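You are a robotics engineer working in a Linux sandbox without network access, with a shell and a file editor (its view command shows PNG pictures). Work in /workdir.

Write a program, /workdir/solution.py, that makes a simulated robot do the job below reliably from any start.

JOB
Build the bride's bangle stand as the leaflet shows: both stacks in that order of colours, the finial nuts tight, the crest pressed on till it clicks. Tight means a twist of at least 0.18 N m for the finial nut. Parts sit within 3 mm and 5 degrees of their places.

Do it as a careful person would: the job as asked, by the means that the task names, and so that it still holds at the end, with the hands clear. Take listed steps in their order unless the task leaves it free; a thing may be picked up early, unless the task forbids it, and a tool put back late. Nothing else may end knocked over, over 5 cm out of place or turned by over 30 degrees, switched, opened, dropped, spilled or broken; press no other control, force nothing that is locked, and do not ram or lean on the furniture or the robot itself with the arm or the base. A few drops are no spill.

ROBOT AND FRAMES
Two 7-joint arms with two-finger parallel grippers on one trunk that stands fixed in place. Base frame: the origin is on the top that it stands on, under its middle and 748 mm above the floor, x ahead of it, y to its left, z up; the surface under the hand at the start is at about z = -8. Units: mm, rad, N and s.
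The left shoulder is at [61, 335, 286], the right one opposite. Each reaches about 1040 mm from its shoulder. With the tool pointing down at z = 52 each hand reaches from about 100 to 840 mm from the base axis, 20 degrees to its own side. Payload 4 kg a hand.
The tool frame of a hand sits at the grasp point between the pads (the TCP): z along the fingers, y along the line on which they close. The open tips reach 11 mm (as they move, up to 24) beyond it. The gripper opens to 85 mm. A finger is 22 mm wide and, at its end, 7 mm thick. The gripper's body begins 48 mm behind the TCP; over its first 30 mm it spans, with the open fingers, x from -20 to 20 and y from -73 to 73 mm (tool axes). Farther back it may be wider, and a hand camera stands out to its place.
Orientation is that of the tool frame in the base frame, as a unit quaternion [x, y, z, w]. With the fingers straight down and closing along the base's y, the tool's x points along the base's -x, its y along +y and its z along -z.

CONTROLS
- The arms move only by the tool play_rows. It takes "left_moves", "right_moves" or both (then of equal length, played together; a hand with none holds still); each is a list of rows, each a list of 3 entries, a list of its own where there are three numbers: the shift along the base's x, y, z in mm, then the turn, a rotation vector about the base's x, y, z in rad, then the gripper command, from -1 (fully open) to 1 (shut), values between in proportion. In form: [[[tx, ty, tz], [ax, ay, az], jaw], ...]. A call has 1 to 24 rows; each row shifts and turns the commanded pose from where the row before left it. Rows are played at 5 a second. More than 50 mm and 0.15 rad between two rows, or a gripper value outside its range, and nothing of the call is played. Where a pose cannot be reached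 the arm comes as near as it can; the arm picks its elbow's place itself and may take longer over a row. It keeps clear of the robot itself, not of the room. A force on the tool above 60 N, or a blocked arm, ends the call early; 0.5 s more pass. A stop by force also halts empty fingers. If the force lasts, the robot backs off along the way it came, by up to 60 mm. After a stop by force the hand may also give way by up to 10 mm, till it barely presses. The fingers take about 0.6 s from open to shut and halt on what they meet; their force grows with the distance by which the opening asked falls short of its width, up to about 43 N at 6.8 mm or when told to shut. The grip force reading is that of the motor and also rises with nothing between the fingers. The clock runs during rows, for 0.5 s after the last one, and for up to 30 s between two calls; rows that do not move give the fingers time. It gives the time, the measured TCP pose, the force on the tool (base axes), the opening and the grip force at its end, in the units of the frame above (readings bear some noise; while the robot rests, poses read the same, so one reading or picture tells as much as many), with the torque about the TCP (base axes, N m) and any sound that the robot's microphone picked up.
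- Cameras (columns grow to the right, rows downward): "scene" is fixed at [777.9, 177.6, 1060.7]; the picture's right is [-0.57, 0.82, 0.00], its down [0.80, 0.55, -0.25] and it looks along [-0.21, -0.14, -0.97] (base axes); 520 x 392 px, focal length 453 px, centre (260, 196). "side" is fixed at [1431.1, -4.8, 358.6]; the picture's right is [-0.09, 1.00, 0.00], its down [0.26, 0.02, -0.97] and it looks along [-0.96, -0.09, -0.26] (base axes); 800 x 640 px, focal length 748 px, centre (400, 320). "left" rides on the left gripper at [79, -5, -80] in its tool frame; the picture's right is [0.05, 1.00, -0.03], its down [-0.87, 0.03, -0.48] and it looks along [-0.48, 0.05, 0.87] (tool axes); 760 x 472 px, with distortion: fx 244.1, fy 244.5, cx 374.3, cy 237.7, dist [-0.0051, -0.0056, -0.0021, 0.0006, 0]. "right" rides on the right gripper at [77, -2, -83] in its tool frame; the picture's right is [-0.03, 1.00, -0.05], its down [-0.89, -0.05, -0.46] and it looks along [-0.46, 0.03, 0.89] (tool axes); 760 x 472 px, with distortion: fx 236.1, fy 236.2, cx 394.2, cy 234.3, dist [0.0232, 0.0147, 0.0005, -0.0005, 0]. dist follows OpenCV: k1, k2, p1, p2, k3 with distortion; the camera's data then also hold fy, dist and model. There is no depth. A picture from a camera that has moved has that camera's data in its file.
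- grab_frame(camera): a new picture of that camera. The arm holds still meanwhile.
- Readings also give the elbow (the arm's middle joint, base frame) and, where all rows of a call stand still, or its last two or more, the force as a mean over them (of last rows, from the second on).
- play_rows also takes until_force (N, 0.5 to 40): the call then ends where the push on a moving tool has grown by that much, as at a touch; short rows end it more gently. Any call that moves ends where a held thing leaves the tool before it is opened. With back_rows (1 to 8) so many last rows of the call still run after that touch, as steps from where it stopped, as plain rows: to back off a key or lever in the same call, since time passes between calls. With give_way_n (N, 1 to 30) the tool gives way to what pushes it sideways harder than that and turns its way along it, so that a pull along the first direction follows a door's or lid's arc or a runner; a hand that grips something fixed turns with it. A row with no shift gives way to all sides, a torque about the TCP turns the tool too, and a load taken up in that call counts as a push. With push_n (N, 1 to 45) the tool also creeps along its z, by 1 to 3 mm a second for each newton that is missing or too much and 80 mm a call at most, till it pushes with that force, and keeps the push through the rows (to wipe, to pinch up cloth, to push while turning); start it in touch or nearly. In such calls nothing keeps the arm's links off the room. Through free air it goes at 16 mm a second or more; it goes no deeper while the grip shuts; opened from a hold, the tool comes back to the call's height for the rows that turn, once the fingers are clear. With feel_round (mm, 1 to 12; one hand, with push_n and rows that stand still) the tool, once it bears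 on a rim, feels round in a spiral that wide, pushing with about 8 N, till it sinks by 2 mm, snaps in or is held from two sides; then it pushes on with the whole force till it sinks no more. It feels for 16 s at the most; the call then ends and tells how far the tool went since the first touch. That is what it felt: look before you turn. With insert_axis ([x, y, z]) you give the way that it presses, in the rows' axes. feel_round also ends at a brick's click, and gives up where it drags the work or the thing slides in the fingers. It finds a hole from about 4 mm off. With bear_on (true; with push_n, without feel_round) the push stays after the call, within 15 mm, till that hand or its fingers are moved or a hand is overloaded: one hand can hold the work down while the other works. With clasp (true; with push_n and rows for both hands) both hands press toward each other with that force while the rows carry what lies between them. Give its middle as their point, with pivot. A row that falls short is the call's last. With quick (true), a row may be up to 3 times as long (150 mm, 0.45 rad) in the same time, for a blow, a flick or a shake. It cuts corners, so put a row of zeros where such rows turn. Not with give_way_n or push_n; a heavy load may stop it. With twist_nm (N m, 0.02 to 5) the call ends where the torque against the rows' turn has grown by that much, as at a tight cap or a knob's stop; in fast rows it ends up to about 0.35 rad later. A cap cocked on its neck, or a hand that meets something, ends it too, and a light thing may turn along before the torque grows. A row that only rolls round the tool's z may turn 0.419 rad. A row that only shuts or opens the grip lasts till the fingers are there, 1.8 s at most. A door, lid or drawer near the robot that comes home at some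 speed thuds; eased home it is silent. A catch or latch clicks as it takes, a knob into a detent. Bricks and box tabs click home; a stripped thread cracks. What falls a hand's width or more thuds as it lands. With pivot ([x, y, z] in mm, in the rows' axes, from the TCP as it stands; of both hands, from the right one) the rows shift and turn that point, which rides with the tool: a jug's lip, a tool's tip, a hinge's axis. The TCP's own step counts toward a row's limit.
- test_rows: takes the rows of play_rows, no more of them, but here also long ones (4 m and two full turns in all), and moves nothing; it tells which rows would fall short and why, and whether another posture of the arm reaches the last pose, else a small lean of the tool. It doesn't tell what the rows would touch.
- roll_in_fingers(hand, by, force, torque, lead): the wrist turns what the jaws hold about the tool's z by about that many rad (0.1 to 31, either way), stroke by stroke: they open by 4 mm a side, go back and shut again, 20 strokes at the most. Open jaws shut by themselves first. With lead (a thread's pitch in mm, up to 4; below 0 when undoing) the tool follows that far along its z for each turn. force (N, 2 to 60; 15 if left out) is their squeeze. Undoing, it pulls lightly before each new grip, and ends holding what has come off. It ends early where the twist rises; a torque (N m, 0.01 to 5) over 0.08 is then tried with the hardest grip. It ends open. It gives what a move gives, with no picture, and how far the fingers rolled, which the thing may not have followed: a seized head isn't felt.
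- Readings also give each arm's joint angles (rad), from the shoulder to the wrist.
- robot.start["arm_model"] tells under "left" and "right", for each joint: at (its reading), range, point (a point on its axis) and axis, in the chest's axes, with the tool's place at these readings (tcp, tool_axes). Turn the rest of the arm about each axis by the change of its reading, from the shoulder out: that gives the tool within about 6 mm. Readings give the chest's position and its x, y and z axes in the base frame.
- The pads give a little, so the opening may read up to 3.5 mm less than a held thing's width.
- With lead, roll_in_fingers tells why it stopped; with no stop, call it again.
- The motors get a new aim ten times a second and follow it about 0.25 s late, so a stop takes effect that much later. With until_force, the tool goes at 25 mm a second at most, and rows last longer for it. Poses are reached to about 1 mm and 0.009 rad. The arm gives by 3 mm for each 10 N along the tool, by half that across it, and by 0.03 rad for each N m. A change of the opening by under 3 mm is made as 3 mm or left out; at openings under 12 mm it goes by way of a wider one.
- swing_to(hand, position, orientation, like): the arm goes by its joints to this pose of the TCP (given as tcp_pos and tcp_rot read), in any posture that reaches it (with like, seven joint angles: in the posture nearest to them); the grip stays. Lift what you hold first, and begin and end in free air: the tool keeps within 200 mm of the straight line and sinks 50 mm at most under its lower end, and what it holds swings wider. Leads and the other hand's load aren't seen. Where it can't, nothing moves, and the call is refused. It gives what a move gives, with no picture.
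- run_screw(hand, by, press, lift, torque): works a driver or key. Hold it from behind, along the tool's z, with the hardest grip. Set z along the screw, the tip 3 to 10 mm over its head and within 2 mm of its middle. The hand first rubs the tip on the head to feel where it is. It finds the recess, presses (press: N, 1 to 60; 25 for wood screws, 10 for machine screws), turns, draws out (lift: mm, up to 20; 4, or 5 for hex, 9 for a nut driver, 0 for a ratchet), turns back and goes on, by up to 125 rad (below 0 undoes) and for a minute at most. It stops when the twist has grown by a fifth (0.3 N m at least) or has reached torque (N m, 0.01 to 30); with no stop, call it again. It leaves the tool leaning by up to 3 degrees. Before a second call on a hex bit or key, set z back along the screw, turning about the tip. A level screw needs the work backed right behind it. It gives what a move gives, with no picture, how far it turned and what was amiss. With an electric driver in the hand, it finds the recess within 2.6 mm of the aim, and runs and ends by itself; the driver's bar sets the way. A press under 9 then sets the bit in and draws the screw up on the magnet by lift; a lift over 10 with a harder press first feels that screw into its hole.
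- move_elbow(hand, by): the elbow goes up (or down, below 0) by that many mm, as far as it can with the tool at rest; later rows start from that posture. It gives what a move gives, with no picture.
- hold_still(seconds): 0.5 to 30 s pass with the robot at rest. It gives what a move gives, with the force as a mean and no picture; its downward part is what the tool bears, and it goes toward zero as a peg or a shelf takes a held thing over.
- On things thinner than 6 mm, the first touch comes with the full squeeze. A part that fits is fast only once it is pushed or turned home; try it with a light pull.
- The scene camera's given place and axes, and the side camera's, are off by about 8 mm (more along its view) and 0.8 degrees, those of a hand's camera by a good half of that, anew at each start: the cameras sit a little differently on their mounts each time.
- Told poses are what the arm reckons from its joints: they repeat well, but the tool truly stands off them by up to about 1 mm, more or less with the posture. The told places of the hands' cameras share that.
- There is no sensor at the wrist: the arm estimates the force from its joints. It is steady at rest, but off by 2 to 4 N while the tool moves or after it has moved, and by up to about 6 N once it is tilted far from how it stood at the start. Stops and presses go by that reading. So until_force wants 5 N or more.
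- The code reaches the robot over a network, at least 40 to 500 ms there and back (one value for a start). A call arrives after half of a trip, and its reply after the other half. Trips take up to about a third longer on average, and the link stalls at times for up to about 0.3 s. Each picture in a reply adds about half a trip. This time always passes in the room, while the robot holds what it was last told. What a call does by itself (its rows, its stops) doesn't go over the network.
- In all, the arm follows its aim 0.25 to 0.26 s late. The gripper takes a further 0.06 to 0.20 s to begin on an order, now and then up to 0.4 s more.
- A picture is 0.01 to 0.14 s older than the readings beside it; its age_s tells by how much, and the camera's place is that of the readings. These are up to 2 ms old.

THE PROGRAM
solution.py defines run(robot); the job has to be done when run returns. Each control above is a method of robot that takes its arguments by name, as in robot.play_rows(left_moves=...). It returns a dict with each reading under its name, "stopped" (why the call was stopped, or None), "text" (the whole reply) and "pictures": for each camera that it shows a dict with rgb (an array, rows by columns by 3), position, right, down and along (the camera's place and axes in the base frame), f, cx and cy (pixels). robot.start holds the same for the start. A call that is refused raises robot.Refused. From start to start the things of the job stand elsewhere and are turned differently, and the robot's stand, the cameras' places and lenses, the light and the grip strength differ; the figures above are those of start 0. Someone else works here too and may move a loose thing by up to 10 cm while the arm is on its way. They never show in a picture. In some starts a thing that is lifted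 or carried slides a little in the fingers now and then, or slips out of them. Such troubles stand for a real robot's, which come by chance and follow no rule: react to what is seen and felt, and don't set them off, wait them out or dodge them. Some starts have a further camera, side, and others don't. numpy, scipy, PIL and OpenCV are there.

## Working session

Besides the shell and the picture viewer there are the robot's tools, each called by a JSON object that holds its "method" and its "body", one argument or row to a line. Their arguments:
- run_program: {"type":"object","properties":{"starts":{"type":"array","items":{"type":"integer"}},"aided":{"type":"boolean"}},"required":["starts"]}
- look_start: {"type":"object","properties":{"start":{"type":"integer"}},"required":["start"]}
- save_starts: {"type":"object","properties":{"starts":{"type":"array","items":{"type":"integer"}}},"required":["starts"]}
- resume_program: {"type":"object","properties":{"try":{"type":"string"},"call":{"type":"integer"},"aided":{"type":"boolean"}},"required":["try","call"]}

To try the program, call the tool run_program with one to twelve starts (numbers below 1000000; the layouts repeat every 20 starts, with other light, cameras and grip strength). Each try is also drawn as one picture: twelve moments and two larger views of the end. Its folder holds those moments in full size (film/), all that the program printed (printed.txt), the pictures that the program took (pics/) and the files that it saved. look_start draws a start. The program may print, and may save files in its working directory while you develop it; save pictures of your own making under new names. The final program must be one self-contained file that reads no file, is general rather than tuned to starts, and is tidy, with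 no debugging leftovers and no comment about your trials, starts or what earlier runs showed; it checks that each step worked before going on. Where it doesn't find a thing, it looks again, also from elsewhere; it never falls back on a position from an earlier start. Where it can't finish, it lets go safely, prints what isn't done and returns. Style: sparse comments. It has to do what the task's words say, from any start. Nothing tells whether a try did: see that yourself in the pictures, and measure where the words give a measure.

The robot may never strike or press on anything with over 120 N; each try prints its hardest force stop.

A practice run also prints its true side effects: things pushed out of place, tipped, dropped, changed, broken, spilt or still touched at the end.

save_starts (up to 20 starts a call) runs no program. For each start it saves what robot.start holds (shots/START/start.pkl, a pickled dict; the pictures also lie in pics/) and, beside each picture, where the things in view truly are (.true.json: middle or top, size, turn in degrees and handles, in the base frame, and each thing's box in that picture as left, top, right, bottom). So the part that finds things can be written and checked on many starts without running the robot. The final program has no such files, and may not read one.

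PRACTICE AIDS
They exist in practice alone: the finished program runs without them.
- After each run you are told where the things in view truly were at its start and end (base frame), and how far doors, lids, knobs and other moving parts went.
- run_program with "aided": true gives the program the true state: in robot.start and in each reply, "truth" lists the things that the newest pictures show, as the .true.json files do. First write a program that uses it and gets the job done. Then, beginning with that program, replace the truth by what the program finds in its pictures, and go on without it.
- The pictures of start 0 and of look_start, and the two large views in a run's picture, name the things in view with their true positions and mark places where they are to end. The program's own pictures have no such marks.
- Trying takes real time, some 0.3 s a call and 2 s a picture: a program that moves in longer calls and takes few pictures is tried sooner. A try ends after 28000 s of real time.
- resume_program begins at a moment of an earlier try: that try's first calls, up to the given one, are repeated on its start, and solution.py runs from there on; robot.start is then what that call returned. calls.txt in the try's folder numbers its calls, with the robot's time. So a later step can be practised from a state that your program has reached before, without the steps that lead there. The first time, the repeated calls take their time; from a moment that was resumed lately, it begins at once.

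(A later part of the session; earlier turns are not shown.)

```bash
cd /workdir && ls && wc -l src/*.py && cat src/j_handling.py
```

```text
bak
build.py
dev.py
exp
fake.py
mont.py
ov.py
pics
rep.py
runs
shots
solution.py
src
start0
sub.py
t1.py
t10.py
t11.py
t12.py
t13.py
t14.py
t15.py
t2.py
t3.py
t4.py
t5.py
t6.py
t7.py
t8.py
t9.py
v
   111 src/a_geom.py
    26 src/a_zdev.py
    80 src/b_kin.py
   166 src/c_cam.py
   207 src/d_shape.py
    91 src/d_zparts.py
   149 src/e_fit.py
   567 src/f_scene.py
   321 src/g_arm.py
   176 src/h_cell.py
   191 src/i_grasp.py
   218 src/j_handling.py
   254 src/k_job.py
    18 src/z_main.py
  2575 total
# ---------------------------------------------------------------- handling parts

TOUCH = 7.0
SQUEEZE = 8.0
AWKWARD = 11.0
HOVER = {"roll": 62.0, "ring": 50.0, "bar": 55.0, "nut": 45.0, "crest": 50.0}
LIFT = {"roll": 125.0, "ring": 34.0, "bar": 30.0, "nut": 30.0, "crest": 30.0}
LAID_DOWN = {"roll": LYING, "nut": LYING, "crest": turn(EX, 97)}


def cheapest(moves):
    return min(filter(None, moves), key=lambda move: move.cost, default=None)


class Handler:
    """Picks parts up and puts them down."""

    def __init__(self, robot):
        self.cell = Cell(robot)
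        self.scene = self.cell.scene
        self.shunned = []
        self.move = None

    def plan(self, thing, seats, views=()):
        return cheapest(plan_move(self.cell, thing, seat, views, self.shunned) for seat in seats)

    def resting_seats(self, thing, turns, pitch=0.0):
        """Seats on free ground for the thing, turned in each of these ways."""
        scene, seats = self.scene, []
        for R in turns:
            corners = thing.body.edges[:, :3] @ R.T
            for spot in scene.free_spots(thing, norm(corners[:, :2]).max()):
                seats.append(Seat(scene.table, pose(spot - scene.table.p - corners[:, 2].min() * EZ, R), 15.0, pitch))
        return seats

    def inspect(self, thing, move):
        """Looks at the thing and its neighbours from close by. Returns it, as it is now, and the views."""
        cell, kind, middle = self.cell, thing.kind, thing.middle
        if move:
            arm, hover = move.arm, shifted(move.take, HOVER[family(kind)] * EZ)
            cell.use(arm)
            arm.opening = max(move.opening, 60.0)
            views = [cell.look_aside(arm, hover, middle)]
            arm.travel(hover, move.take_posture)
            views.append(arm.look())
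        else:
            views = cell.observe(middle, 150, 3)
        self.scene.update(views, middle)
        found = min(self.scene.loose(kind), key=lambda other: norm(other.middle - middle), default=None)
        if found is None or norm(found.middle - middle) > 30:
            raise Trouble(f"the {NAMES[kind]} is not where it was")
        return found, views

    def take(self, move):
        """Looks closely at the move's part and picks it up. Returns the move as it then is."""
        for _ in range(3):
            first = move
            try:
                thing, views = self.inspect(move.thing, move)
            except NoWay:
                self.shunned.append(move.take)
                raise
            move = self.plan(thing, [move.seat], views)
            if not move:
                raise Trouble(f"there is no room to grasp the {NAMES[thing.kind]}")
            if move.arm is first.arm and gap(move.take, first.take)[1] < 45:
                break
        self.shunned.append(move.take)
        self.grip(move)
        self.shunned.pop()
        return move

    def grip(self, move):
        arm, thing, kind = move.arm, move.thing, family(move.thing.kind)
        self.cell.use(arm)
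        hover = shifted(move.take, HOVER[kind] * EZ)
        if max(gap(arm.T, hover)) > 6:
            arm.travel(hover, move.take_posture)
        arm.opening = move.opening
        top = apply(thing.T, thing.body.skin)[:, 2].max() - apply(move.take, hand_spheres(move.opening)[:, :3])[:, 2].min()
        arm.move(shifted(move.take, min(top + 8, HOVER[kind]) * EZ), 0.7, step=20, rest=1)
        if self.lower(arm, move.take, 4) > 3:
            raise Trouble(f"the fingers met something beside the {NAMES[thing.kind]}")
        arm.set_jaws(move.width - SQUEEZE)
        log("   grip", thing.kind, move.width, arm.width, arm.reading("grip_force"), (arm.T - move.take)[:3, 3], arm.reading("wrist_force")) #DEV
        if not max(move.width - 5, 2.6) < arm.width < move.width + 2.5:
            arm.set_jaws(move.opening)
            raise Trouble(f"the fingers did not close on the {NAMES[thing.kind]}")
        self.move = move
        arm.load, arm.hold = thing, inv(arm.T) @ move.take @ move.hold
        arm.hold[1, 3] = move.hold[1, 3]
        arm.rise(LIFT[kind], LIFT[kind] / 4)

    def bring(self, move):
        """Carries the load to just above its seat and lines it up. Returns the tool pose that seats it."""
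        arm, seat, scene = move.arm, move.seat, self.scene
        for _ in range(3):
            before = seat.T
            hover = shifted(seat.tool(arm.hold, move.leave), (seat.entry + 8) * EZ)
            arm.travel(shifted(hover, 14 * EZ), move.leave_posture)
            if seat.anchor is scene.table:
                arm.look()
                break
            target = before[:3, 3].copy()
            if seat.anchor is scene.base:
                target[2] = scene.level + scene.size * (BAR_TOP if scene.fitted else 70)
            views = [self.cell.look_aside(arm, hover, target)]
            arm.travel(hover, move.leave_posture)
            views.append(arm.look())
            if seat.anchor is scene.base:
                self.cell.track_base(views, arm)
            else:
                fit(seat.anchor, views, SHIFT, self.cell.obstacles(), stiffness=(0.02, 0.02, 0.3))
                if not scene.looks_right(seat.anchor, views):
                    scene.mislay(seat.anchor)
                    raise Trouble("the crest's holder is not where it was")
            if gap(seat.T, before)[0] < 10:
                break
        tool = seat.tool(arm.hold, arm.T)
        arm.move(shifted(tool, seat.entry * EZ), 0.5)
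        return tool

    def lower(self, arm, tool, step):
        """Goes down to the tool pose till something is touched. Returns the height that is left."""
        arm.line(tool, step=step, until_force=TOUCH)
        log("   lower", (arm.T - tool)[:3, 3], arm.reading("wrist_force"), arm.width) #DEV
        return arm.T[2, 3] - tool[2, 3]

    def feel_for_hole(self, arm):
        reply = arm.play([STILL] * 3, push_n=8, feel_round=4, insert_axis=[0, 0, -1])
        log("   FEEL", [l for l in reply["text"].splitlines() if "went" in l]) #DEV

    def release(self, arm):
        """Lets go and rises till the fingers are above the part and what it sits on."""
        thing, arm.load = arm.load, None
        thing.T = arm.T @ arm.hold
        arm.set_jaws(max(arm.width + 10, 20))
        self.withdraw(arm)

    def withdraw(self, arm):
        tips = apply(arm.T, hand_spheres(arm.opening)[:, :3])
        lowest = tips[tips[:, 2].argmin()]
        tops = [apply(thing.T, thing.body.skin)[:, 2].max() for thing in self.scene.of("base", *WANTED)
                if norm((thing.middle - lowest)[:2]) < thing.reach + 40]
        arm.rise(max(max(tops, default=0) + 18 - lowest[2], 20))

    def set_down(self, move):
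        """Puts the load on the ground or into its holder."""
        arm = move.arm
        tool = self.bring(move)
        if self.lower(arm, shifted(tool, -3 * EZ), 2) > 8 and move.seat.anchor is not self.scene.table:
            self.feel_for_hole(arm)
        self.release(arm)

    def put_aside(self, arm):
        """Puts the load on free ground."""
        thing, moves = arm.load, []
        for seat in self.resting_seats(thing, UPRIGHT + [LAID_DOWN[thing.kind]] if thing.kind in LAID_DOWN else UPRIGHT):
            cost, tools, q = landings(arm, seat, arm.hold, arm.width, self.cell.obstacles())
            k = np.argmin(cost + 0.2 * norm((q - arm.q) * JOINT_EFFORT))
            moves.append(replace(self.move, cost=cost[k], seat=seat, leave=tools[k], leave_posture=q[k]))
        if not moves or np.isinf(cheapest(moves).cost):
            raise NoWay(f"there is no place to put the {NAMES[thing.kind]} down")
        self.set_down(cheapest(moves))

    def rearrange(self, thing, seats):
        """A move after which the thing is easier to take to one of the seats: of itself, else of a neighbour."""
        def attitude(thing):
            return LAID_DOWN.get(thing.kind, np.eye(3)) if abs(thing.axis[2]) < 0.8 else np.eye(3)

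        here, options = thing.T, []
        for rest in self.resting_seats(thing, yaws(60, first=attitude(thing)), 360):
            thing.T = rest.T
            onward = self.plan(thing, seats[:2])
            thing.T = here
            if onward:
                options.append((onward.cost, rest))
        for _, rest in sorted(options, key=lambda option: option[0])[:8]:
            if move := self.plan(thing, [rest]):
                return move
        neighbours = [other for other in self.scene.loose(*LOOSE) if other is not thing
                      and norm(other.middle - thing.middle) < other.reach + thing.reach + 20]
        return cheapest(self.plan(other, self.resting_seats(other, [attitude(other)])) for other in neighbours)

    def sits(self, thing, seat):
        """Looks whether the thing, which is not in the scene, sits in the seat. If so it joins the fitted parts."""
        scene, arm, views = self.scene, self.cell.active, []
        seated = Thing(thing.kind, thing.body, seat.nearest(thing.T))
        arm.opening = max(arm.opening, 60.0)
        for turns in ([arm.T[:3, :3]], None, None):
            views.append(self.cell.look_at(seated.middle, 165, [view.eye for view in views], arm, turns, spread=(38, 60)))
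            trial = replace(seated)
            fit(trial, views, FREEDOM.get(thing.kind, ROUND), scene.things, stiffness=0.4)
            log("   sits", trial.quality, trial.middle - seated.middle, gap(trial.T, seated.T)[1]) #DEV
            if scene.looks_right(trial, views) and norm(trial.middle - seated.middle) < 3.5 and gap(trial.T, seated.T)[1] < 5:
                thing.T = seated.T
                scene.things.append(thing)
                scene.fitted.append(thing)
                scene.missing.remove(thing)
                return True
        return False

    def confirm(self, thing, seat):
        self.scene.mislay(thing)
        if not self.sits(thing, seat):
            raise Trouble(f"the {NAMES[thing.kind]} does not sit in its place")

    def recover(self):
        """Gets the working hand free and empty after something went wrong."""
        arm = self.cell.active
        if not arm.load and arm.width > arm.opening + 2:
            arm.set_jaws(arm.width + 10)
        if arm.T[2, 3] < OVERHEAD:
            self.withdraw(arm)
        if arm.load:
            self.put_aside(arm)
```

```bash
cd /workdir && cat src/k_job.py src/z_main.py
```

```text
# ---------------------------------------------------------------- the job

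TRIES = 6
POSTS = (-POST_OFFSET, POST_OFFSET)
THREAD_PITCH, THREAD_RUN = 1.0, 4.8
TWIST_WANTED = 0.3  # well over the 0.18 N m asked for, since the reading scatters by about 0.1


class Job(Handler):
    def __init__(self, robot):
        super().__init__(robot)
        self.order = []
        self.rolled = dict.fromkeys(POSTS, 0.0)

    def seat(self, x, z, entry, **options):
        s = self.scene.size
        return Seat(self.scene.base, pose((s * x, 0, s * z)), s * entry + 7, **options)

    def stands(self, thing):
        """Where a nut or the crest can be stood upright, to be taken from above."""
        if thing.kind == "nut":
            return self.resting_seats(thing, UPRIGHT)
        s = self.scene.size
        holders = [Seat(holder, pose(s * HOLDER_HEIGHT * EZ), s * PIN_LENGTH + 7) for holder in self.scene.of("holder")]
        return holders or [self.seat(0, BAR_TOP + 2, PIN_LENGTH, pitch=180)]

    def fetch(self, kind, seat):
        """Picks up a part of the kind in a grasp that serves for the seat."""
        scene = self.scene

        def remoteness(thing):
            across = (thing.p - scene.base.p)[1] * self.cell.active.side < 0 and scene.base.distance(thing.middle[None])[0] > 50
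            return norm((thing.p - scene.base.p)[:2]) + 150 * across - 500 * (kind == "nut" and thing.axis[2] > 0.9)

        for helped in range(4):
            if not scene.loose(kind):
                self.cell.seek(kind)
            things = sorted(scene.loose(kind), key=remoteness)
            goals = {thing: self.stands(thing) if kind in ("nut", "crest") and thing.axis[2] < 0.97 else [seat] for thing in things}
            moves = (self.plan(thing, goals[thing]) for thing in things)
            move = next((move for move in moves if move and (helped or move.cost < AWKWARD)), None)
            if not move:
                log("   REARRANGE", kind) #DEV
                thing = self.inspect(things[0], None)[0]
                direct = self.plan(thing, goals[things[0]])
                move = direct if direct and direct.cost < AWKWARD else cheapest([direct, self.rearrange(thing, goals[things[0]])])
            if not move:
                break
            move = self.take(move)
            if move.seat is seat:
                return move
            self.set_down(move)
        raise Trouble(f"the {NAMES[kind]} cannot be grasped")

    def fit_part(self, kind, seat, push_home):
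        """Fetches a part, works it into the seat with push_home, lets go and looks that it sits."""
        move = self.fetch(kind, seat)
        arm = move.arm
        try:
            for _ in range(3):
                tool = self.bring(move)
                if push_home(arm, tool, seat):
                    break
                log("   NOT HOME") #DEV
                arm.rise(tool[2, 3] + seat.entry + 15 - arm.T[2, 3], 6)
            else:
                raise Trouble(f"the {NAMES[kind]} does not go into its place")
        except Slipped:
            log("   SLIPPED", move.thing.middle) #DEV
            self.withdraw(arm)
            if norm((move.thing.p - seat.T[:3, 3])[:2]) < 20 and kind != "crest" and self.sits(move.thing, seat):
                return
            raise
        self.release(arm)
        self.confirm(move.thing, seat)

    def slide_on_posts(self, arm, tool, seat):
        """Lowers a bored part over the post's tip, feeling for it if it bears on the tip, and on down."""
        if self.lower(arm, shifted(tool, (seat.entry - 15) * EZ), 2.5) > 2.5:
            self.feel_for_hole(arm)
        return self.lower(arm, pose((*arm.T[:2, 3], tool[2, 3] + 0.5), tool[:3, :3]), 5) < 5

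    def slide_on_roll(self, arm, tool, seat):
        """Takes a bangle as far down its roll as the hand has room; it slides the rest."""
        early = lowest_release(tool[None], hand_spheres(arm.width + 3), self.cell.obstacles(), seat)[0][0]
        log("   early", early) #DEV
        return self.lower(arm, shifted(tool, (early + 1) * EZ), 5) < 10

    def set_on_thread(self, arm, tool, seat):
        if self.lower(arm, shifted(tool, -3 * EZ), 2) > 5:
            self.feel_for_hole(arm)
        return arm.T[2, 3] - tool[2, 3] < 2.5

    def press_in(self, arm, tool, seat):
        """Presses the crest's pin into the bar, harder and harder, till it clicks."""
        self.cell.sounds = ""
        if self.lower(arm, shifted(tool, -EZ), 1.5) > 6.5:
            self.feel_for_hole(arm)
        for force in (15, 25, 35, 45, 45):
            if self.cell.heard("snap", "click") or arm.T[2, 3] - tool[2, 3] > 5.5:
                break
            arm.play([STILL] * 7, push_n=force)
            log("   press", force, (arm.T - tool)[:3, 3]) #DEV
        return self.cell.heard("snap", "click")

    def fit_roll(self, x):
        self.fit_part("roll", self.seat(x, PLATE_TOP + ROLL_LENGTH / 2, POST_TOP - PLATE_TOP), self.slide_on_posts)

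    def fit_bangle(self, x, layer):
        colour = self.order[layer]
        floor = PLATE_TOP + sum(RING_HEIGHT[below] for below in self.order[:layer])
        self.fit_part(colour, self.seat(x, floor + RING_HEIGHT[colour] / 2, POST_TOP - floor, slide=60.0), self.slide_on_roll)

    def fit_bar(self):
        seat = self.seat(0, BAR_TOP - BAR_HALF[2], POST_TOP - PLATE_TOP - ROLL_LENGTH, pitch=180)
        self.fit_part("bar", seat, self.slide_on_posts)

    def fit_crest(self):
        self.fit_part("crest", self.seat(0, BAR_TOP, PIN_LENGTH, pitch=180), self.press_in)

    def fit_nut(self, x):
        seat = self.seat(x, BAR_TOP, 40, wound_up=True)
        if not self.nut_on(seat):
            self.rolled[x] = 0.0
            start = self.seat(x, BAR_TOP + THREAD_RUN, POST_TOP - BAR_TOP - THREAD_RUN)
            self.fit_part("nut", start, self.set_on_thread)
        nut = self.nut_on(seat)
        arm, tool = self.reach_round(nut, seat)
        down = self.run_down(arm, tool, x)
        tight = down and self.tighten(arm, tool)
        self.withdraw(arm)
        if self.cell.heard("crack"):
            raise Trouble("a thread has cracked")
        if not tight:
            raise Trouble("the finial nut does not get tight")
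        self.confirm(nut, seat)

    def nut_on(self, seat):
        return next((part for part in self.scene.fitted if part.kind == "nut" and gap(part.T, seat.T)[0] < 20), None)

    def reach_round(self, nut, seat):
        """Brings open fingers above a started nut. Returns the arm and the tool pose for the nut run down."""
        width, ways = grasps(nut, np.eye(4), self.scene.size)
        hold, others = inv(ways[0][1]), [thing for thing in self.scene.things if thing is not nut]
        options = [(cost + (arm is not self.cell.active), arm, tool, q) for arm in self.cell.arms
                   for cost, tool, q in zip(*landings(arm, seat, hold, width, others))]
        cost, arm, tool, q = min(options, key=lambda option: option[0])
        if np.isinf(cost):
            raise NoWay("the finial nut is out of reach")
        self.cell.use(arm)
        arm.opening = 60.0
        hover = shifted(tool, seat.entry * EZ)
        arm.travel(shifted(hover, 15 * EZ), q)
        views = [self.cell.look_aside(arm, hover, nut.p)]
        arm.travel(hover, q)
        self.cell.track_base(views + [arm.look()], arm)
        tool = seat.tool(hold, tool)
        arm.opening = width + 13
        arm.travel(shifted(tool, seat.entry * EZ), q)
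        if self.lower(arm, shifted(tool, THREAD_RUN * EZ), 5) > 3:
            raise Trouble("the fingers met something beside the finial nut")
        return arm, tool

    def run_down(self, arm, tool, x):
        """Spins the nut down its thread till the twist rises."""
        def roll(by):
            reply = self.cell.call("roll_in_fingers", hand=arm.name, by=by, torque=0.07, lead=float(np.sign(by)) * THREAD_PITCH)
            self.rolled[x] += np.sign(by) * abs(reply["fingers rolled"])
            log("   rolled", self.rolled[x], (arm.T - tool)[:3, 3], arm.q) #DEV
            return reply

        whole = 2 * np.pi * THREAD_RUN / THREAD_PITCH
        for _ in range(6):
            left = THREAD_RUN * max(1 - self.rolled[x] / whole, 0)
            arm.move(pose(tool[:3, 3] + left * EZ, turn_onto(arm.T[:3, 2], -EZ) @ arm.T[:3, :3]), 0.5)
            reply = roll(20.0)
            if reply["stopped"] and self.rolled[x] > 0.7 * whole:
                return True
            if reply["stopped"] and reply["fingers rolled"] < 1:
                roll(-self.rolled[x] - 1)
                arm.set_jaws(arm.opening)
        return False

    def tighten(self, arm, tool):
        """Turns the nut on in small steps, bearing down to keep the base from turning, till the twist is enough."""
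        def step(**options):
            centring = np.append((tool - arm.T)[:2, 3] / 2, 0)
            arm.play([(centring, -0.04 * EZ)] * 2 + [STILL] * 2, **options)
            return arm.reading("ft_torque")[2]

        loose = arm.opening
        for _ in range(3):
            arm.move(tool, 0.5)
            idle = max(np.mean([step() for _ in range(3)]), 0)
            arm.set_jaws(0)
            twists = [0.0] * 3
            while len(twists) < 17 and np.mean(twists[-3:]) < TWIST_WANTED:
                twists.append(step(push_n=7) - idle)
                log("   twist", twists[-1], idle, arm.width, (arm.T - tool)[:3, 3]) #DEV
            arm.set_jaws(loose)
            if np.mean(twists[-3:]) >= TWIST_WANTED:
                return True
        return False

    def find_parts(self):
        self.order = self.cell.read_leaflet(self.cell.survey())
        log(self.order, {k: len(self.scene.of(k)) for k in WANTED}, self.scene.size) #DEV

    def steps(self):
        for n, x in enumerate(POSTS, 1):
            yield f"velvet roll {n}", functools.partial(self.fit_roll, x)
        for layer, (n, x) in itertools.product(range(len(LEAFLET_ICONS)), enumerate(POSTS, 1)):
            yield f"bangle {layer + 1} of stack {n}", functools.partial(self.fit_bangle, x, layer)
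        yield "cross bar", self.fit_bar
        for n, x in enumerate(POSTS, 1):
            yield f"finial nut {n}", functools.partial(self.fit_nut, x)
        yield "crest", self.fit_crest

    def attempt(self, step):
        for left in range(TRIES - 1, -1, -1):
            try:
                if left < TRIES - 1:
                    self.recover()
                self.cell.seek_missing()
                return step()
            except Trouble:
                log("   TROUBLE", traceback.format_exc(limit=-3).replace("\n", " ")[-330:]); print(_D['calls'], traceback.format_exc().splitlines()[-1][11:100]) #DEV
                if not left:
                    raise

    def finish(self):
        """Empties the hands and takes them clear."""
        for arm in sorted(self.cell.arms, key=lambda arm: arm is not self.cell.active):
            with contextlib.suppress(Trouble):
                if arm.load or arm.width > arm.opening + 2:
                    self.recover()
            with contextlib.suppress(Trouble):
                if arm.T[2, 3] < OVERHEAD:
                    self.withdraw(arm)
                    self.cell.park(arm)

    def save(self, k): #DEV
        c = self.cell #DEV
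        pickle.dump(dict(k=k, call=_D['calls'], start=c.robot.start, state=c.state, scene=dump_scene(self.scene), order=self.order, active=c.active.name, arms=[(a.mount, a.cast, a.opening, a.hold, a.load and [t for t in self.scene.things if t.kind not in ('table', 'robot')].index(a.load)) for a in c.arms]), open(f"ck_{k}_{_D['calls']}.pkl", 'wb')) #DEV
        log("== checkpoint", k) #DEV

def restore(robot, path): #DEV
    d = pickle.load(open(path, 'rb')); now = robot.start; robot.start = d['start']; job = Job(robot); c = job.cell #DEV
    c.state.update(d['state']); c.state.update(now); load_scene(c.scene, d['scene']); job.order = d['order']; _D['calls'] = d['call']; job.k0 = d['k'] #DEV
    for a, (a.mount, a.cast, a.opening, a.hold, i) in zip(c.arms, d['arms']): #DEV
        a.load = None if i is None else [t for t in c.scene.things if t.kind not in ('table', 'robot')][i] #DEV
        if a.name == d['active']: c.active = a #DEV
    return job #DEV


def run(robot):
    robot = Spy(robot) #DEV
    job = Job(robot)
    steps = list(job.steps())
    try:
        job.find_parts()
        while steps:
            job.save(18 - len(steps)); log("==", steps[0][0]) #DEV
            job.attempt(steps[0][1])
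            steps.pop(0)
        print("The bangle stand is built.")
    except Trouble as trouble:
        print(f"Stopped because {trouble}. Not done: {', '.join(name for name, _ in steps)}.")
    except Exception: log(traceback.format_exc()); print(traceback.format_exc()[-400:]) #DEV
    finally:
        job.finish()
    log("END", len(steps), time.process_time(), resource.getrusage(0).ru_maxrss) #DEV
```

```bash
cd /workdir && cat src/a_geom.py src/a_zdev.py src/g_arm.py
```

```text
"""Builds the bangle stand: rolls, two stacks of bangles, cross bar, finial nuts and crest."""
import contextlib
import functools
import itertools
from dataclasses import dataclass, replace

import cv2
import numpy as np
from scipy import ndimage
from scipy.optimize import least_squares
from scipy.sparse import coo_matrix
from scipy.sparse.csgraph import connected_components
from scipy.spatial.transform import Rotation

HANDS = ("left", "right")
EX, EY, EZ = np.eye(3)
DOWN = np.diag([-1.0, 1.0, -1.0])


class Trouble(Exception):
    """A step did not work."""


class Slipped(Trouble):
    """A part has left the fingers."""


class NoWay(Trouble):
    """An arm cannot get to where it is wanted."""


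# ---------------------------------------------------------------- geometry

def norm(v):
    return np.linalg.norm(v, axis=-1)


def unit(v):
    v = np.asarray(v, float)
    return v / np.maximum(norm(v), 1e-9)[..., None]


def turn(axis, degrees):
    return Rotation.from_rotvec(unit(axis) * np.radians(degrees)).as_matrix()


def rotvec(R):
    return Rotation.from_matrix(R).as_rotvec()


def rotmat(w):
    return Rotation.from_rotvec(w).as_matrix()


def angle(a, b):
    return np.degrees(np.arccos(np.clip(np.sum(unit(a) * unit(b), -1), -1, 1)))


def turn_onto(a, b):
    """The smallest rotation that takes direction a to direction b."""
    axis = np.cross(unit(a), unit(b))
    if norm(axis) < 1e-8:
        axis = np.cross(a, [0.6, 0.7, 0.3])
    return turn(axis, angle(a, b))


def pose(p=(0, 0, 0), R=None):
    T = np.eye(4)
    T[:3, 3] = p
    if R is not None:
        T[:3, :3] = R
    return T


def frame(p, z, x):
    z = unit(z)
    y = unit(np.cross(z, x))
    return pose(p, np.column_stack([np.cross(y, z), y, z]))


def inv(T):
    return pose(-T[:3, :3].T @ T[:3, 3], T[:3, :3].T)


def apply(T, points):
    return np.asarray(points, float) @ T[:3, :3].T + T[:3, 3]


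def shifted(T, by):
    return pose(by) @ T


def swung(T, R, pivot):
    return pose(pivot - R @ pivot, R) @ T


def blend(A, B, t):
    w = rotvec(B[:3, :3] @ A[:3, :3].T)
    return pose(A[:3, 3] + t * (B[:3, 3] - A[:3, 3]), rotmat(t * w) @ A[:3, :3])


def gap(A, B):
    """Distance (mm) and angle (degrees) between two poses."""
    return norm(A[:3, 3] - B[:3, 3]), np.degrees(norm(rotvec(B[:3, :3] @ A[:3, :3].T)))


def circle(n):
    a = (np.arange(n) + 0.5) * 2 * np.pi / n
    return np.column_stack([np.cos(a), np.sin(a), np.zeros(n)])


import pickle, time, os, traceback, resource #DEV
np.set_printoptions(precision=2, suppress=True, linewidth=200); cv2.setNumThreads(1) #DEV
_T0 = time.time(); _D = {'n': 0, 't': 0, 'f': None, 'calls': 0} #DEV
def log(*a): #DEV
    print(f"[{_D['calls']} {_D['t']:.0f}s {time.time() - _T0:.0f}r]", *[round(float(x), 2) if isinstance(x, (float, np.floating)) else x for x in a], file=_D['f'], flush=True) #DEV
def keep_view(arm, picture, view): #DEV
    view.n = _D['calls'] #DEV
    with open('views.pkl', 'ab') as f: pickle.dump(dict(n=view.n, hand=arm.name, mount=arm.mount, cast=arm.cast, T=arm.T, width=arm.width, q=arm.q, hold=arm.hold, load=arm.load and arm.load.kind, things=[(t.kind, t.T) for t in arm.cell.obstacles()], size=arm.cell.scene.size), f) #DEV
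class Spy: #DEV
    def __init__(self, robot): self.r = robot; self.start = robot.start; self.Refused = robot.Refused; _D['f'] = open('log.txt', 'w'); self.g = open('replies.txt', 'w') #DEV
    def __getattr__(self, name): #DEV
        def f(**kw): #DEV
            _D['calls'] += 1; r = getattr(self.r, name)(**kw); _D['t'] = r.get('t', _D['t']) #DEV
            print('#', _D['calls'], name, {k: (len(v), np.sum([x[0] for x in v], 0), v[-1][2]) if k.endswith('moves') else v for k, v in kw.items() if k not in ('like', 'orientation')}, '\n', r['text'] if name != 'grab_frame' else '', file=self.g, flush=True) #DEV
            return r #DEV
        return f #DEV
def dump_scene(S): return dict(size=S.size, top=S.top, wood=S.wood, rests=S.bar_rests, things=[(t.kind, t.T, t.body.bounds.high, t.berth, t.quality, t in S.fitted) for t in S.things]) #DEV
def load_scene(S, d): #DEV
    S.things = [t for t in S.things if t.kind in ('table', 'robot')]; S.resize(d['size']); S.top = d['top']; S.wood = d.get('wood'); S.bar_rests = d.get('rests'); S.fitted = [] #DEV
    for kind, T, high, berth, q, fitted in d['things']: #DEV
        if kind == 'table': S.table.T = T #DEV
        if kind in ('table', 'robot', 'rest'): continue #DEV
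        body = S.kit[kind] if kind in S.kit else make_sheet(high[0] / 210) if kind == 'leaflet' else make_easel(S.leaflet, 0).body if kind == 'easel' else Body(Prism(rectangle(*high[:2]), 0, high[2])) #DEV
        t = Thing(kind, body, T, berth, q); S.things.append(t); S.fitted += [t] * fitted #DEV
        if kind in ('base', 'leaflet'): setattr(S, kind, t) #DEV
    return S #DEV
# ---------------------------------------------------------------- arms

LINK_RADIUS = 55.0
JOINT_EFFORT = np.array([1.0, 1.0, 1.0, 1.0, 0.7, 0.7, 0.45])
STILL = (np.zeros(3), np.zeros(3))


def upper_hull(xs, ys):
    hull = []
    for x, y in zip(xs, ys):
        while len(hull) > 1 and np.interp(hull[-1][0], (hull[-2][0], x), (hull[-2][1], y)) > hull[-1][1] - 1:
            hull.pop()
        hull.append((x, y))
    return hull


class Arm:
    """One arm with its gripper and camera."""

    def __init__(self, cell, name):
        self.cell, self.name = cell, name
        start = cell.robot.start
        chest = pose(start["chest position"], np.transpose(start["chest axes"]))
        self.chain = Chain(start["arm_model"][name], chest)
        self.side = np.sign(self.chain.shoulder[1])
        self.camera = inv(self.T) @ View(start["pictures"][name]).told
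        self.mount, self.cast = np.eye(4), 0.0
        self.opening = 85.0
        self.load, self.hold = None, None

    def reading(self, what):
        return np.array(self.cell.state[f"{self.name}_{what}"], float)

    @property
    def T(self):
        return pose(self.reading("tcp_pos"), Rotation.from_quat(self.reading("tcp_rot")).as_matrix())

    @property
    def q(self):
        return self.reading("joint angles")

    @property
    def width(self):
        return float(self.reading("width"))

    @property
    def eye(self):
        """The camera's place in tool axes."""
        return (self.camera @ self.mount)[:3, 3]

    @property
    def other(self):
        return next(arm for arm in self.cell.arms if arm is not self)

    def spheres(self, opening=None):
        spheres = hand_spheres(self.width if opening is None else opening)
        if self.load:
            spheres = np.vstack([spheres, np.insert(apply(self.hold, self.load.body.skin), 3, 2.0, 1)])
        return spheres

    def links(self, q):
        points = self.chain.forward(q)[0]
        return np.concatenate([np.linspace(points[:, 1], points[:, 3], 9, axis=1)[:, 4:],
                               np.linspace(points[:, 3], points[:, 5], 6, axis=1)[:, 1:]], 1)

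    def room(self, q, things, spheres=None):
        """Clearance of the arm in each posture; with hand spheres, on a way where it minds its own links."""
        centres, radii = self.links(q), np.full(10, LINK_RADIUS)
        room = clearance(centres, radii, [thing for thing in things if spheres is None or thing.kind != "robot"])
        if spheres is not None:
            centres, radii = carried(self.chain.forward(q)[2], spheres[:, :3]), spheres[:, 3]
            room = np.minimum(room, clearance(centres, radii, things))
        other = self.other
        theirs = np.vstack([other.links(other.q[None])[0], apply(other.T, np.outer([-20, -100, -170, -240], EZ))])
        apart = norm(centres[:, :, None] - theirs) - radii[:, None] - np.append(np.full(10, LINK_RADIUS), [85, 110, 90, 55])
        return np.minimum(room, apart.min((1, 2)) - 10)

    def best_postures(self, paths, things, travel=0.25, like=None):
        """For each path of tool poses, the cost (inf: out of reach) and the best posture at its first pose."""
        n, steps = paths.shape[:2]
        q = self.chain.postures(paths.reshape(-1, 4, 4)).reshape(n, steps, -1, 7)
        cost = self.chain.strain(q).max(1) + travel * norm((q[:, 0] - (self.q if like is None else like)) * JOINT_EFFORT)
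        cost[self.chain.margin(q).min(1) < 0.09] = np.inf
        cost[abs(q - q[:, :1]).max((1, 3)) > 2.2] = np.inf
        cost[abs(q[..., 0]).max(1) > 2.6] = np.inf
        large = [thing for thing in things if thing.kind in ("leaflet", "robot", "table", "base", "roll")]
        pending = np.arange(n)
        while len(pending):
            choice = cost[pending].argmin(1)
            alive = np.isfinite(cost[pending, choice])
            pending, choice = pending[alive], choice[alive]
            if len(pending):
                blocked = self.room(q[pending, :, choice].reshape(-1, 7), large).reshape(-1, steps).min(1) < 15
                pending = pending[blocked]
                cost[pending, choice[blocked]] = np.inf
        return cost.min(1), q[np.arange(n), 0, cost.argmin(1)]

    def rows(self, steps):
        jaw = 1 - self.opening / 42.5
        return {f"{self.name}_moves": [[shift.tolist(), spin.tolist(), jaw] for shift, spin in steps]}

    def play(self, steps, **options):
        for first in range(0, len(steps), 24):
            reply = self.cell.call("play_rows", **self.rows(steps[first:first + 24]), **options)
            if reply["stopped"]:
                break
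        return reply

    def line(self, T, step=40.0, spin=0.14, rest=0, **options):
        """Moves the tool straight to T."""
        here = self.T
        shift, w = T[:3, 3] - here[:3, 3], rotvec(T[:3, :3] @ here[:3, :3].T)
        n = int(max(norm(shift) / step, norm(w) / spin)) + 1
        return self.play([(shift / n, w / n)] * n + [STILL] * rest, **options)

    def move(self, T, within=3.0, **options):
        """Moves the tool straight to T and takes out what the joints' friction leaves."""
        reply = self.line(T, **options)
        for _ in range(4):
            if reply["stopped"] or norm((self.T - T)[:3, 3] * [1, 1, 0.4]) < within:
                break
            reply = self.line(T, step=15)
        self.check(reply, T)

    def rise(self, by, step=18.0):
        self.move(shifted(self.T, by * EZ), step=step)

    def set_jaws(self, opening):
        self.opening = float(np.clip(opening, 0, 85))
        return self.play([STILL])

    def route(self, T, q, things):
        """A clear way to posture q at T: (pose to rise to, postures to swing through), or None."""
        spheres, here, now = self.spheres(), self.T, self.q
        q = self.chain.settle(q[None], T)[0]

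        def raised(T, q):
            levels, floor = [(T, q)], min(self.room(q[None], things, spheres)[0], 8) - 2
            inward = unit(np.append(T[:2, 3] - self.chain.shoulder[:2], 0)) * (1 if q[3] > 1.8 else -1)
            for rise in (40, 90, 150, 220, 300):
                for drift in (0.0, 0.3):
                    up = shifted(T, rise * (EZ + drift * inward))
                    way = np.array([blend(T, up, t) for t in np.linspace(0.1, 1, 8)])
                    qs = self.chain.settle(np.tile(q, (8, 1)), way)
                    if (up[2, 3] < 470 and self.chain.margin(qs).min() > min(0.04, self.chain.margin(q))
                            and gap(self.chain.forward(qs)[2][-1], up)[0] < 1
                            and self.room(qs, things, spheres).min() > floor):
                        levels.append((up, qs[-1]))
                        break
            return levels

        def clear(a, b):
            qs = np.linspace(a, b, int(abs((b - a) * JOINT_EFFORT).max() / 0.035) + 3)
            tcp = self.chain.forward(qs)[2][:, :3, 3]
            astray = norm(tcp[:, None] - np.linspace(tcp[0], tcp[-1], 20)).min(1).max()
            if astray > 185 or tcp[:, 2].min() < tcp[[0, -1], 2].min() - 40:
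                return False
            room = self.room(qs, things, spheres)
            return room.min() > np.clip(room[[0, -1]].min() - 2, 12, 22)

        pairs = sorted(itertools.product(raised(here, now), raised(T, q)), key=lambda p: p[0][0][2, 3] + p[1][0][2, 3])
        for (up, a), (_, b) in pairs:
            if clear(a, b):
                return up, [b]
        for (up, a), (_, b) in pairs[::-1][:6]:
            for via in self.waypoints((a + b) / 2):
                if clear(a, via) and clear(via, b):
                    return up, [via, b]
        return None

    def waypoints(self, like):
        spots = [pose((x, self.side * y, 400), turn(EZ, yaw) @ DOWN)
                 for x, y in ((480, 200), (380, 450), (420, 0)) for yaw in range(0, 360, 60)]
        q = self.chain.postures(np.array(spots), (0,)).reshape(-1, 7)
        q = q[self.chain.margin(q) > 0.1]
        return q[np.argsort(norm(q - like))[:8]]

    def glide(self, T, q, things):
        """Rows along a straight, low and clear way to T that needs no change of posture, or None."""
        spheres, here, now = self.spheres(), self.T, self.q
        if abs(q - now)[:6].max() > 1.5:
            return None
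        turns = self.chain.forward(np.linspace(now, q, 12))[2][:, :3, :3]
        spin = np.degrees(rotvec(turns[1:] @ turns[:-1].swapaxes(1, 2))[:, 2].sum())
        unspun = pose(T[:3, 3], turn(EZ, -spin) @ T[:3, :3])

        def at(t, z):
            between = blend(here, unspun, t)
            return pose((*between[:2, 3], z), turn(EZ, spin * t) @ between[:3, :3])

        ts = np.linspace(0, 1, int(norm((T - here)[:2, 3]) / 20 + gap(here, unspun)[1] / 5 + abs(spin) / 14) + 3)
        direct = np.interp(ts, (0, 1), (here[2, 3], T[2, 3]))
        centres = carried(np.array([at(t, 0) for t in ts]), spheres[:, :3])
        ends = clearance(centres[[0, -1]] + direct[[0, -1], None, None] * EZ, spheres[:, 3], things)
        margin = min(ends.min() - 1, 22) if len(ts) < 10 else 22
        need, blocked = direct.copy(), np.arange(len(ts))
        while len(blocked) and need.max() < 480:
            blocked = blocked[clearance(centres[blocked] + need[blocked, None, None] * EZ, spheres[:, 3], things) < margin]
            need[blocked] += 12
        corners = [(0.0, direct[0])] + upper_hull(ts, need) + [(1.0, direct[-1])]
        way = [corners[0]]
        for a, b in zip(corners, corners[1:]):
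            degrees = (b[0] - a[0]) * (abs(spin) + gap(here, unspun)[1])
            way += list(np.linspace(a, b, int(max(gap(at(*a), at(*b))[0] / 45, degrees / 8.4)) + 2)[1:]) * (a != b)
            way += [b] * int(b[0] in (0, 1) and b not in (corners[0], corners[-1]))
        poses = np.array([at(*point) for point in way])
        qs = self.chain.settle(now + np.outer(np.array(way)[:, 0], q - now), poses, 8)
        if (len(blocked) or norm((self.chain.forward(qs)[2] - poses)[:, :3, 3]).max() > 1
                or self.chain.margin(qs).min() < min(0.08, self.chain.margin(now) - 0.01)
                or abs(np.diff(qs, axis=0)).max(initial=0) > 0.5 or self.room(qs, things, spheres).min() < min(ends.min() - 2, 14)):
            return None
        return [(b[:3, 3] - a[:3, 3], rotvec(b[:3, :3] @ a[:3, :3].T)) for a, b in zip(poses, poses[1:])] or [STILL]

    def travel(self, T, q=None):
        """Takes the tool to T by a way that is clear of everything known."""
        things = self.cell.obstacles()
        if q is None:
            cost, (q,) = self.best_postures(T[None, None], things, 0.6)
            if np.isinf(cost[0]):
                raise NoWay(f"the {self.name} arm does not reach its goal")
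        steps = self.glide(T, q, things)
        if steps and (len(steps) < 4 or "fall short" not in self.cell.robot.test_rows(**self.rows(steps[:24]))["text"]):
            reply = self.play(steps)
            log("   glide", len(steps), "dq", self.q - q, "miss", np.array(gap(self.T, T))) #DEV
            if reply["stopped"] or (max(gap(self.T, T)) < 4 and self.chain.strain(self.q) < self.chain.strain(q) + 0.7):
                self.check(reply, T)
                return
        route = self.route(T, q, things)
        if route is None:
            raise NoWay(f"no clear way for the {self.name} arm")
        up, postures = route
        if gap(up, self.T)[0] > 1:
            self.move(up)
        for posture in postures:
            goal = self.chain.forward(posture[None])[2][0]
            self.check(self.cell.call("swing_to", hand=self.name, position=goal[:3, 3].tolist(), like=posture.tolist(),
                                      orientation=Rotation.from_matrix(goal[:3, :3]).as_quat().tolist()), goal)
            log("   swing dq", self.q - posture) #DEV
        if gap(self.T, T)[0] > 3:
            self.move(T)

    def sights(self, step):
        """Lines of sight, in tool axes, that pass the fingers and the load."""
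        view = View(self.cell.robot.start["pictures"][self.name])
        view.remount(inv(view.told) @ self.camera @ self.mount)
        view.hide(np.eye(4), self.opening)
        if self.load:
            view.cover(self.load.body, self.hold)
        rays = unit(grid(span(0.7, step), np.arange(-0.68, 0.2, 0.9 * step), [1])) @ view.T[:3, :3].T
        free = view.sample(view.project(view.eye + rays)[:, None] + 36 * circle(10)[:, :2])[1].all(1)
        return rays[free]

    def vantages(self, target, distance, eyes=(), toward=EZ, spread=(0, 32), turns=None):
        """Tool poses from which the camera sees the target: costs, poses and postures, best first.

        Its line of sight should differ from those of the eyes, and stand off `toward` by an angle within spread.
        """
        here, things = self.T, self.cell.obstacles()
        turns = turns or [here[:3, :3]] + [R for tilt in (-22, 0, 22, 45) for R in yaws(24, first=turn(EY, tilt) @ DOWN)]
        sights = self.sights(0.17 if len(turns) < 4 else 0.34)
        R, sight, far = map(np.array, zip(*itertools.product(turns, sights, (1.0, 1.25, 1.6, 2.1))))
        back = -(R @ sight[..., None])[..., 0]
        poses = np.tile(np.eye(4), (len(R), 1, 1))
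        poses[:, :3, :3], poses[:, :3, 3] = R, target + distance * far[:, None] * back - R @ self.eye
        slant = angle(back, toward)
        cost = 3 * (far - 1) + abs(slant - np.clip(slant, *spread)) / 8 + (1 + R[:, 2, 2]) * 2
        for eye in eyes:
            cost += 5 * np.maximum(1 - angle(back, eye - target) / 30, 0)
        effort = norm(poses[:, :3, 3] - here[:3, 3]) / 500 + 0.3 * norm(rotvec(R @ here[:3, :3].T))
        spheres, screens = self.spheres(), [t for t in self.cell.scene.screens() if t is not self.load and t.distance(target[None])[0] > 6]
        found = []
        for some in np.array_split(np.argsort(cost + effort), len(R) // 150 + 1):
            some = some[clearance(carried(poses[some], spheres[:, :3]), spheres[:, 3], things) > 20]
            lines = target + (distance * far[some, None] * back[some])[:, None] * np.linspace(0.1, 1, 14)[:, None]
            some = some[clearance(lines, 0.0, screens) > 0] if len(some) else some
            if len(some):
                strain, q = self.best_postures(poses[some, None], things, 0.6)
                found += [option for option in zip(cost[some] + strain, poses[some], q) if np.isfinite(option[0])]
            if len(found) > 60:
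                break
        return sorted(found, key=lambda option: option[0])

    def check(self, reply, T):
        distance, degrees = gap(self.T, T)
        if reply["stopped"]:
            raise Trouble(f"the {self.name} arm was stopped: {reply['stopped']}")
        if distance > 8 or degrees > 4:
            raise NoWay(f"the {self.name} arm fell short")

    def look(self):
        """A new view; it also tells how the load sits in the fingers."""
        picture = self.cell.robot.grab_frame(camera=self.name)["pictures"][self.name]
        view = View(picture, self.mount, self.cast)
        view.hide(self.T, self.width)
        if self.load:
            self.measure_hold(view)
            view.cover(self.load.body, self.load.T)
        keep_view(self, picture, view) #DEV
        return view

    def measure_hold(self, view):
        tool, load = self.T, self.load
        pad = apply(tool, (tip_reach(self.width) - 7) * EZ)
        steady, slid = (Thing(load.kind, load.body, tool @ self.hold) for _ in range(2))
        turns = [turn(tool[:3, 1], a) for a in span(24, 3)]
        shifts = grid(span(9, 0.75), span(0.75, 0.75), span(9, 1.5)) @ tool[:3, :3].T
        search(slid, [view], turns, shifts, pivot=pad, doubt=0.008)
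        for trial in steady, slid:
            axes = trial.T[:3, :3].T @ tool[:3, :3]
            lever = -apply(inv(trial.T), pad)
            freedom = [[*a, 0, 0, 0, 0] for a in axes.T] + [[*np.cross(a, lever) / 25, *a, 0] for a in axes.T]
            stiffness = (1.5, 0.3, 1.5, 6, 0.5, 6) if trial is steady else (0.3, 0.3, 0.3, 6, 0.2, 6)
            fit(trial, [view], np.array(freedom), reaches=(4, 3, 2, 1.5), stiffness=stiffness)
        best = slid if slid.quality > steady.quality + 0.07 else steady
        log("   hold", load.kind, *[x for t in (steady, slid) for x in (t.quality, (t.middle - Thing("", load.body, tool @ self.hold).middle) @ tool[:3, :3], np.degrees(rotvec((inv(tool) @ t.T @ inv(self.hold))[:3, :3])))], "SLID" * (best is slid)) #DEV
        load.quality = best.quality
        if best.quality > 0.8 * LEAST_QUALITY[family(load.kind)]:
            self.hold = inv(tool) @ best.T
        load.T = tool @ self.hold
```

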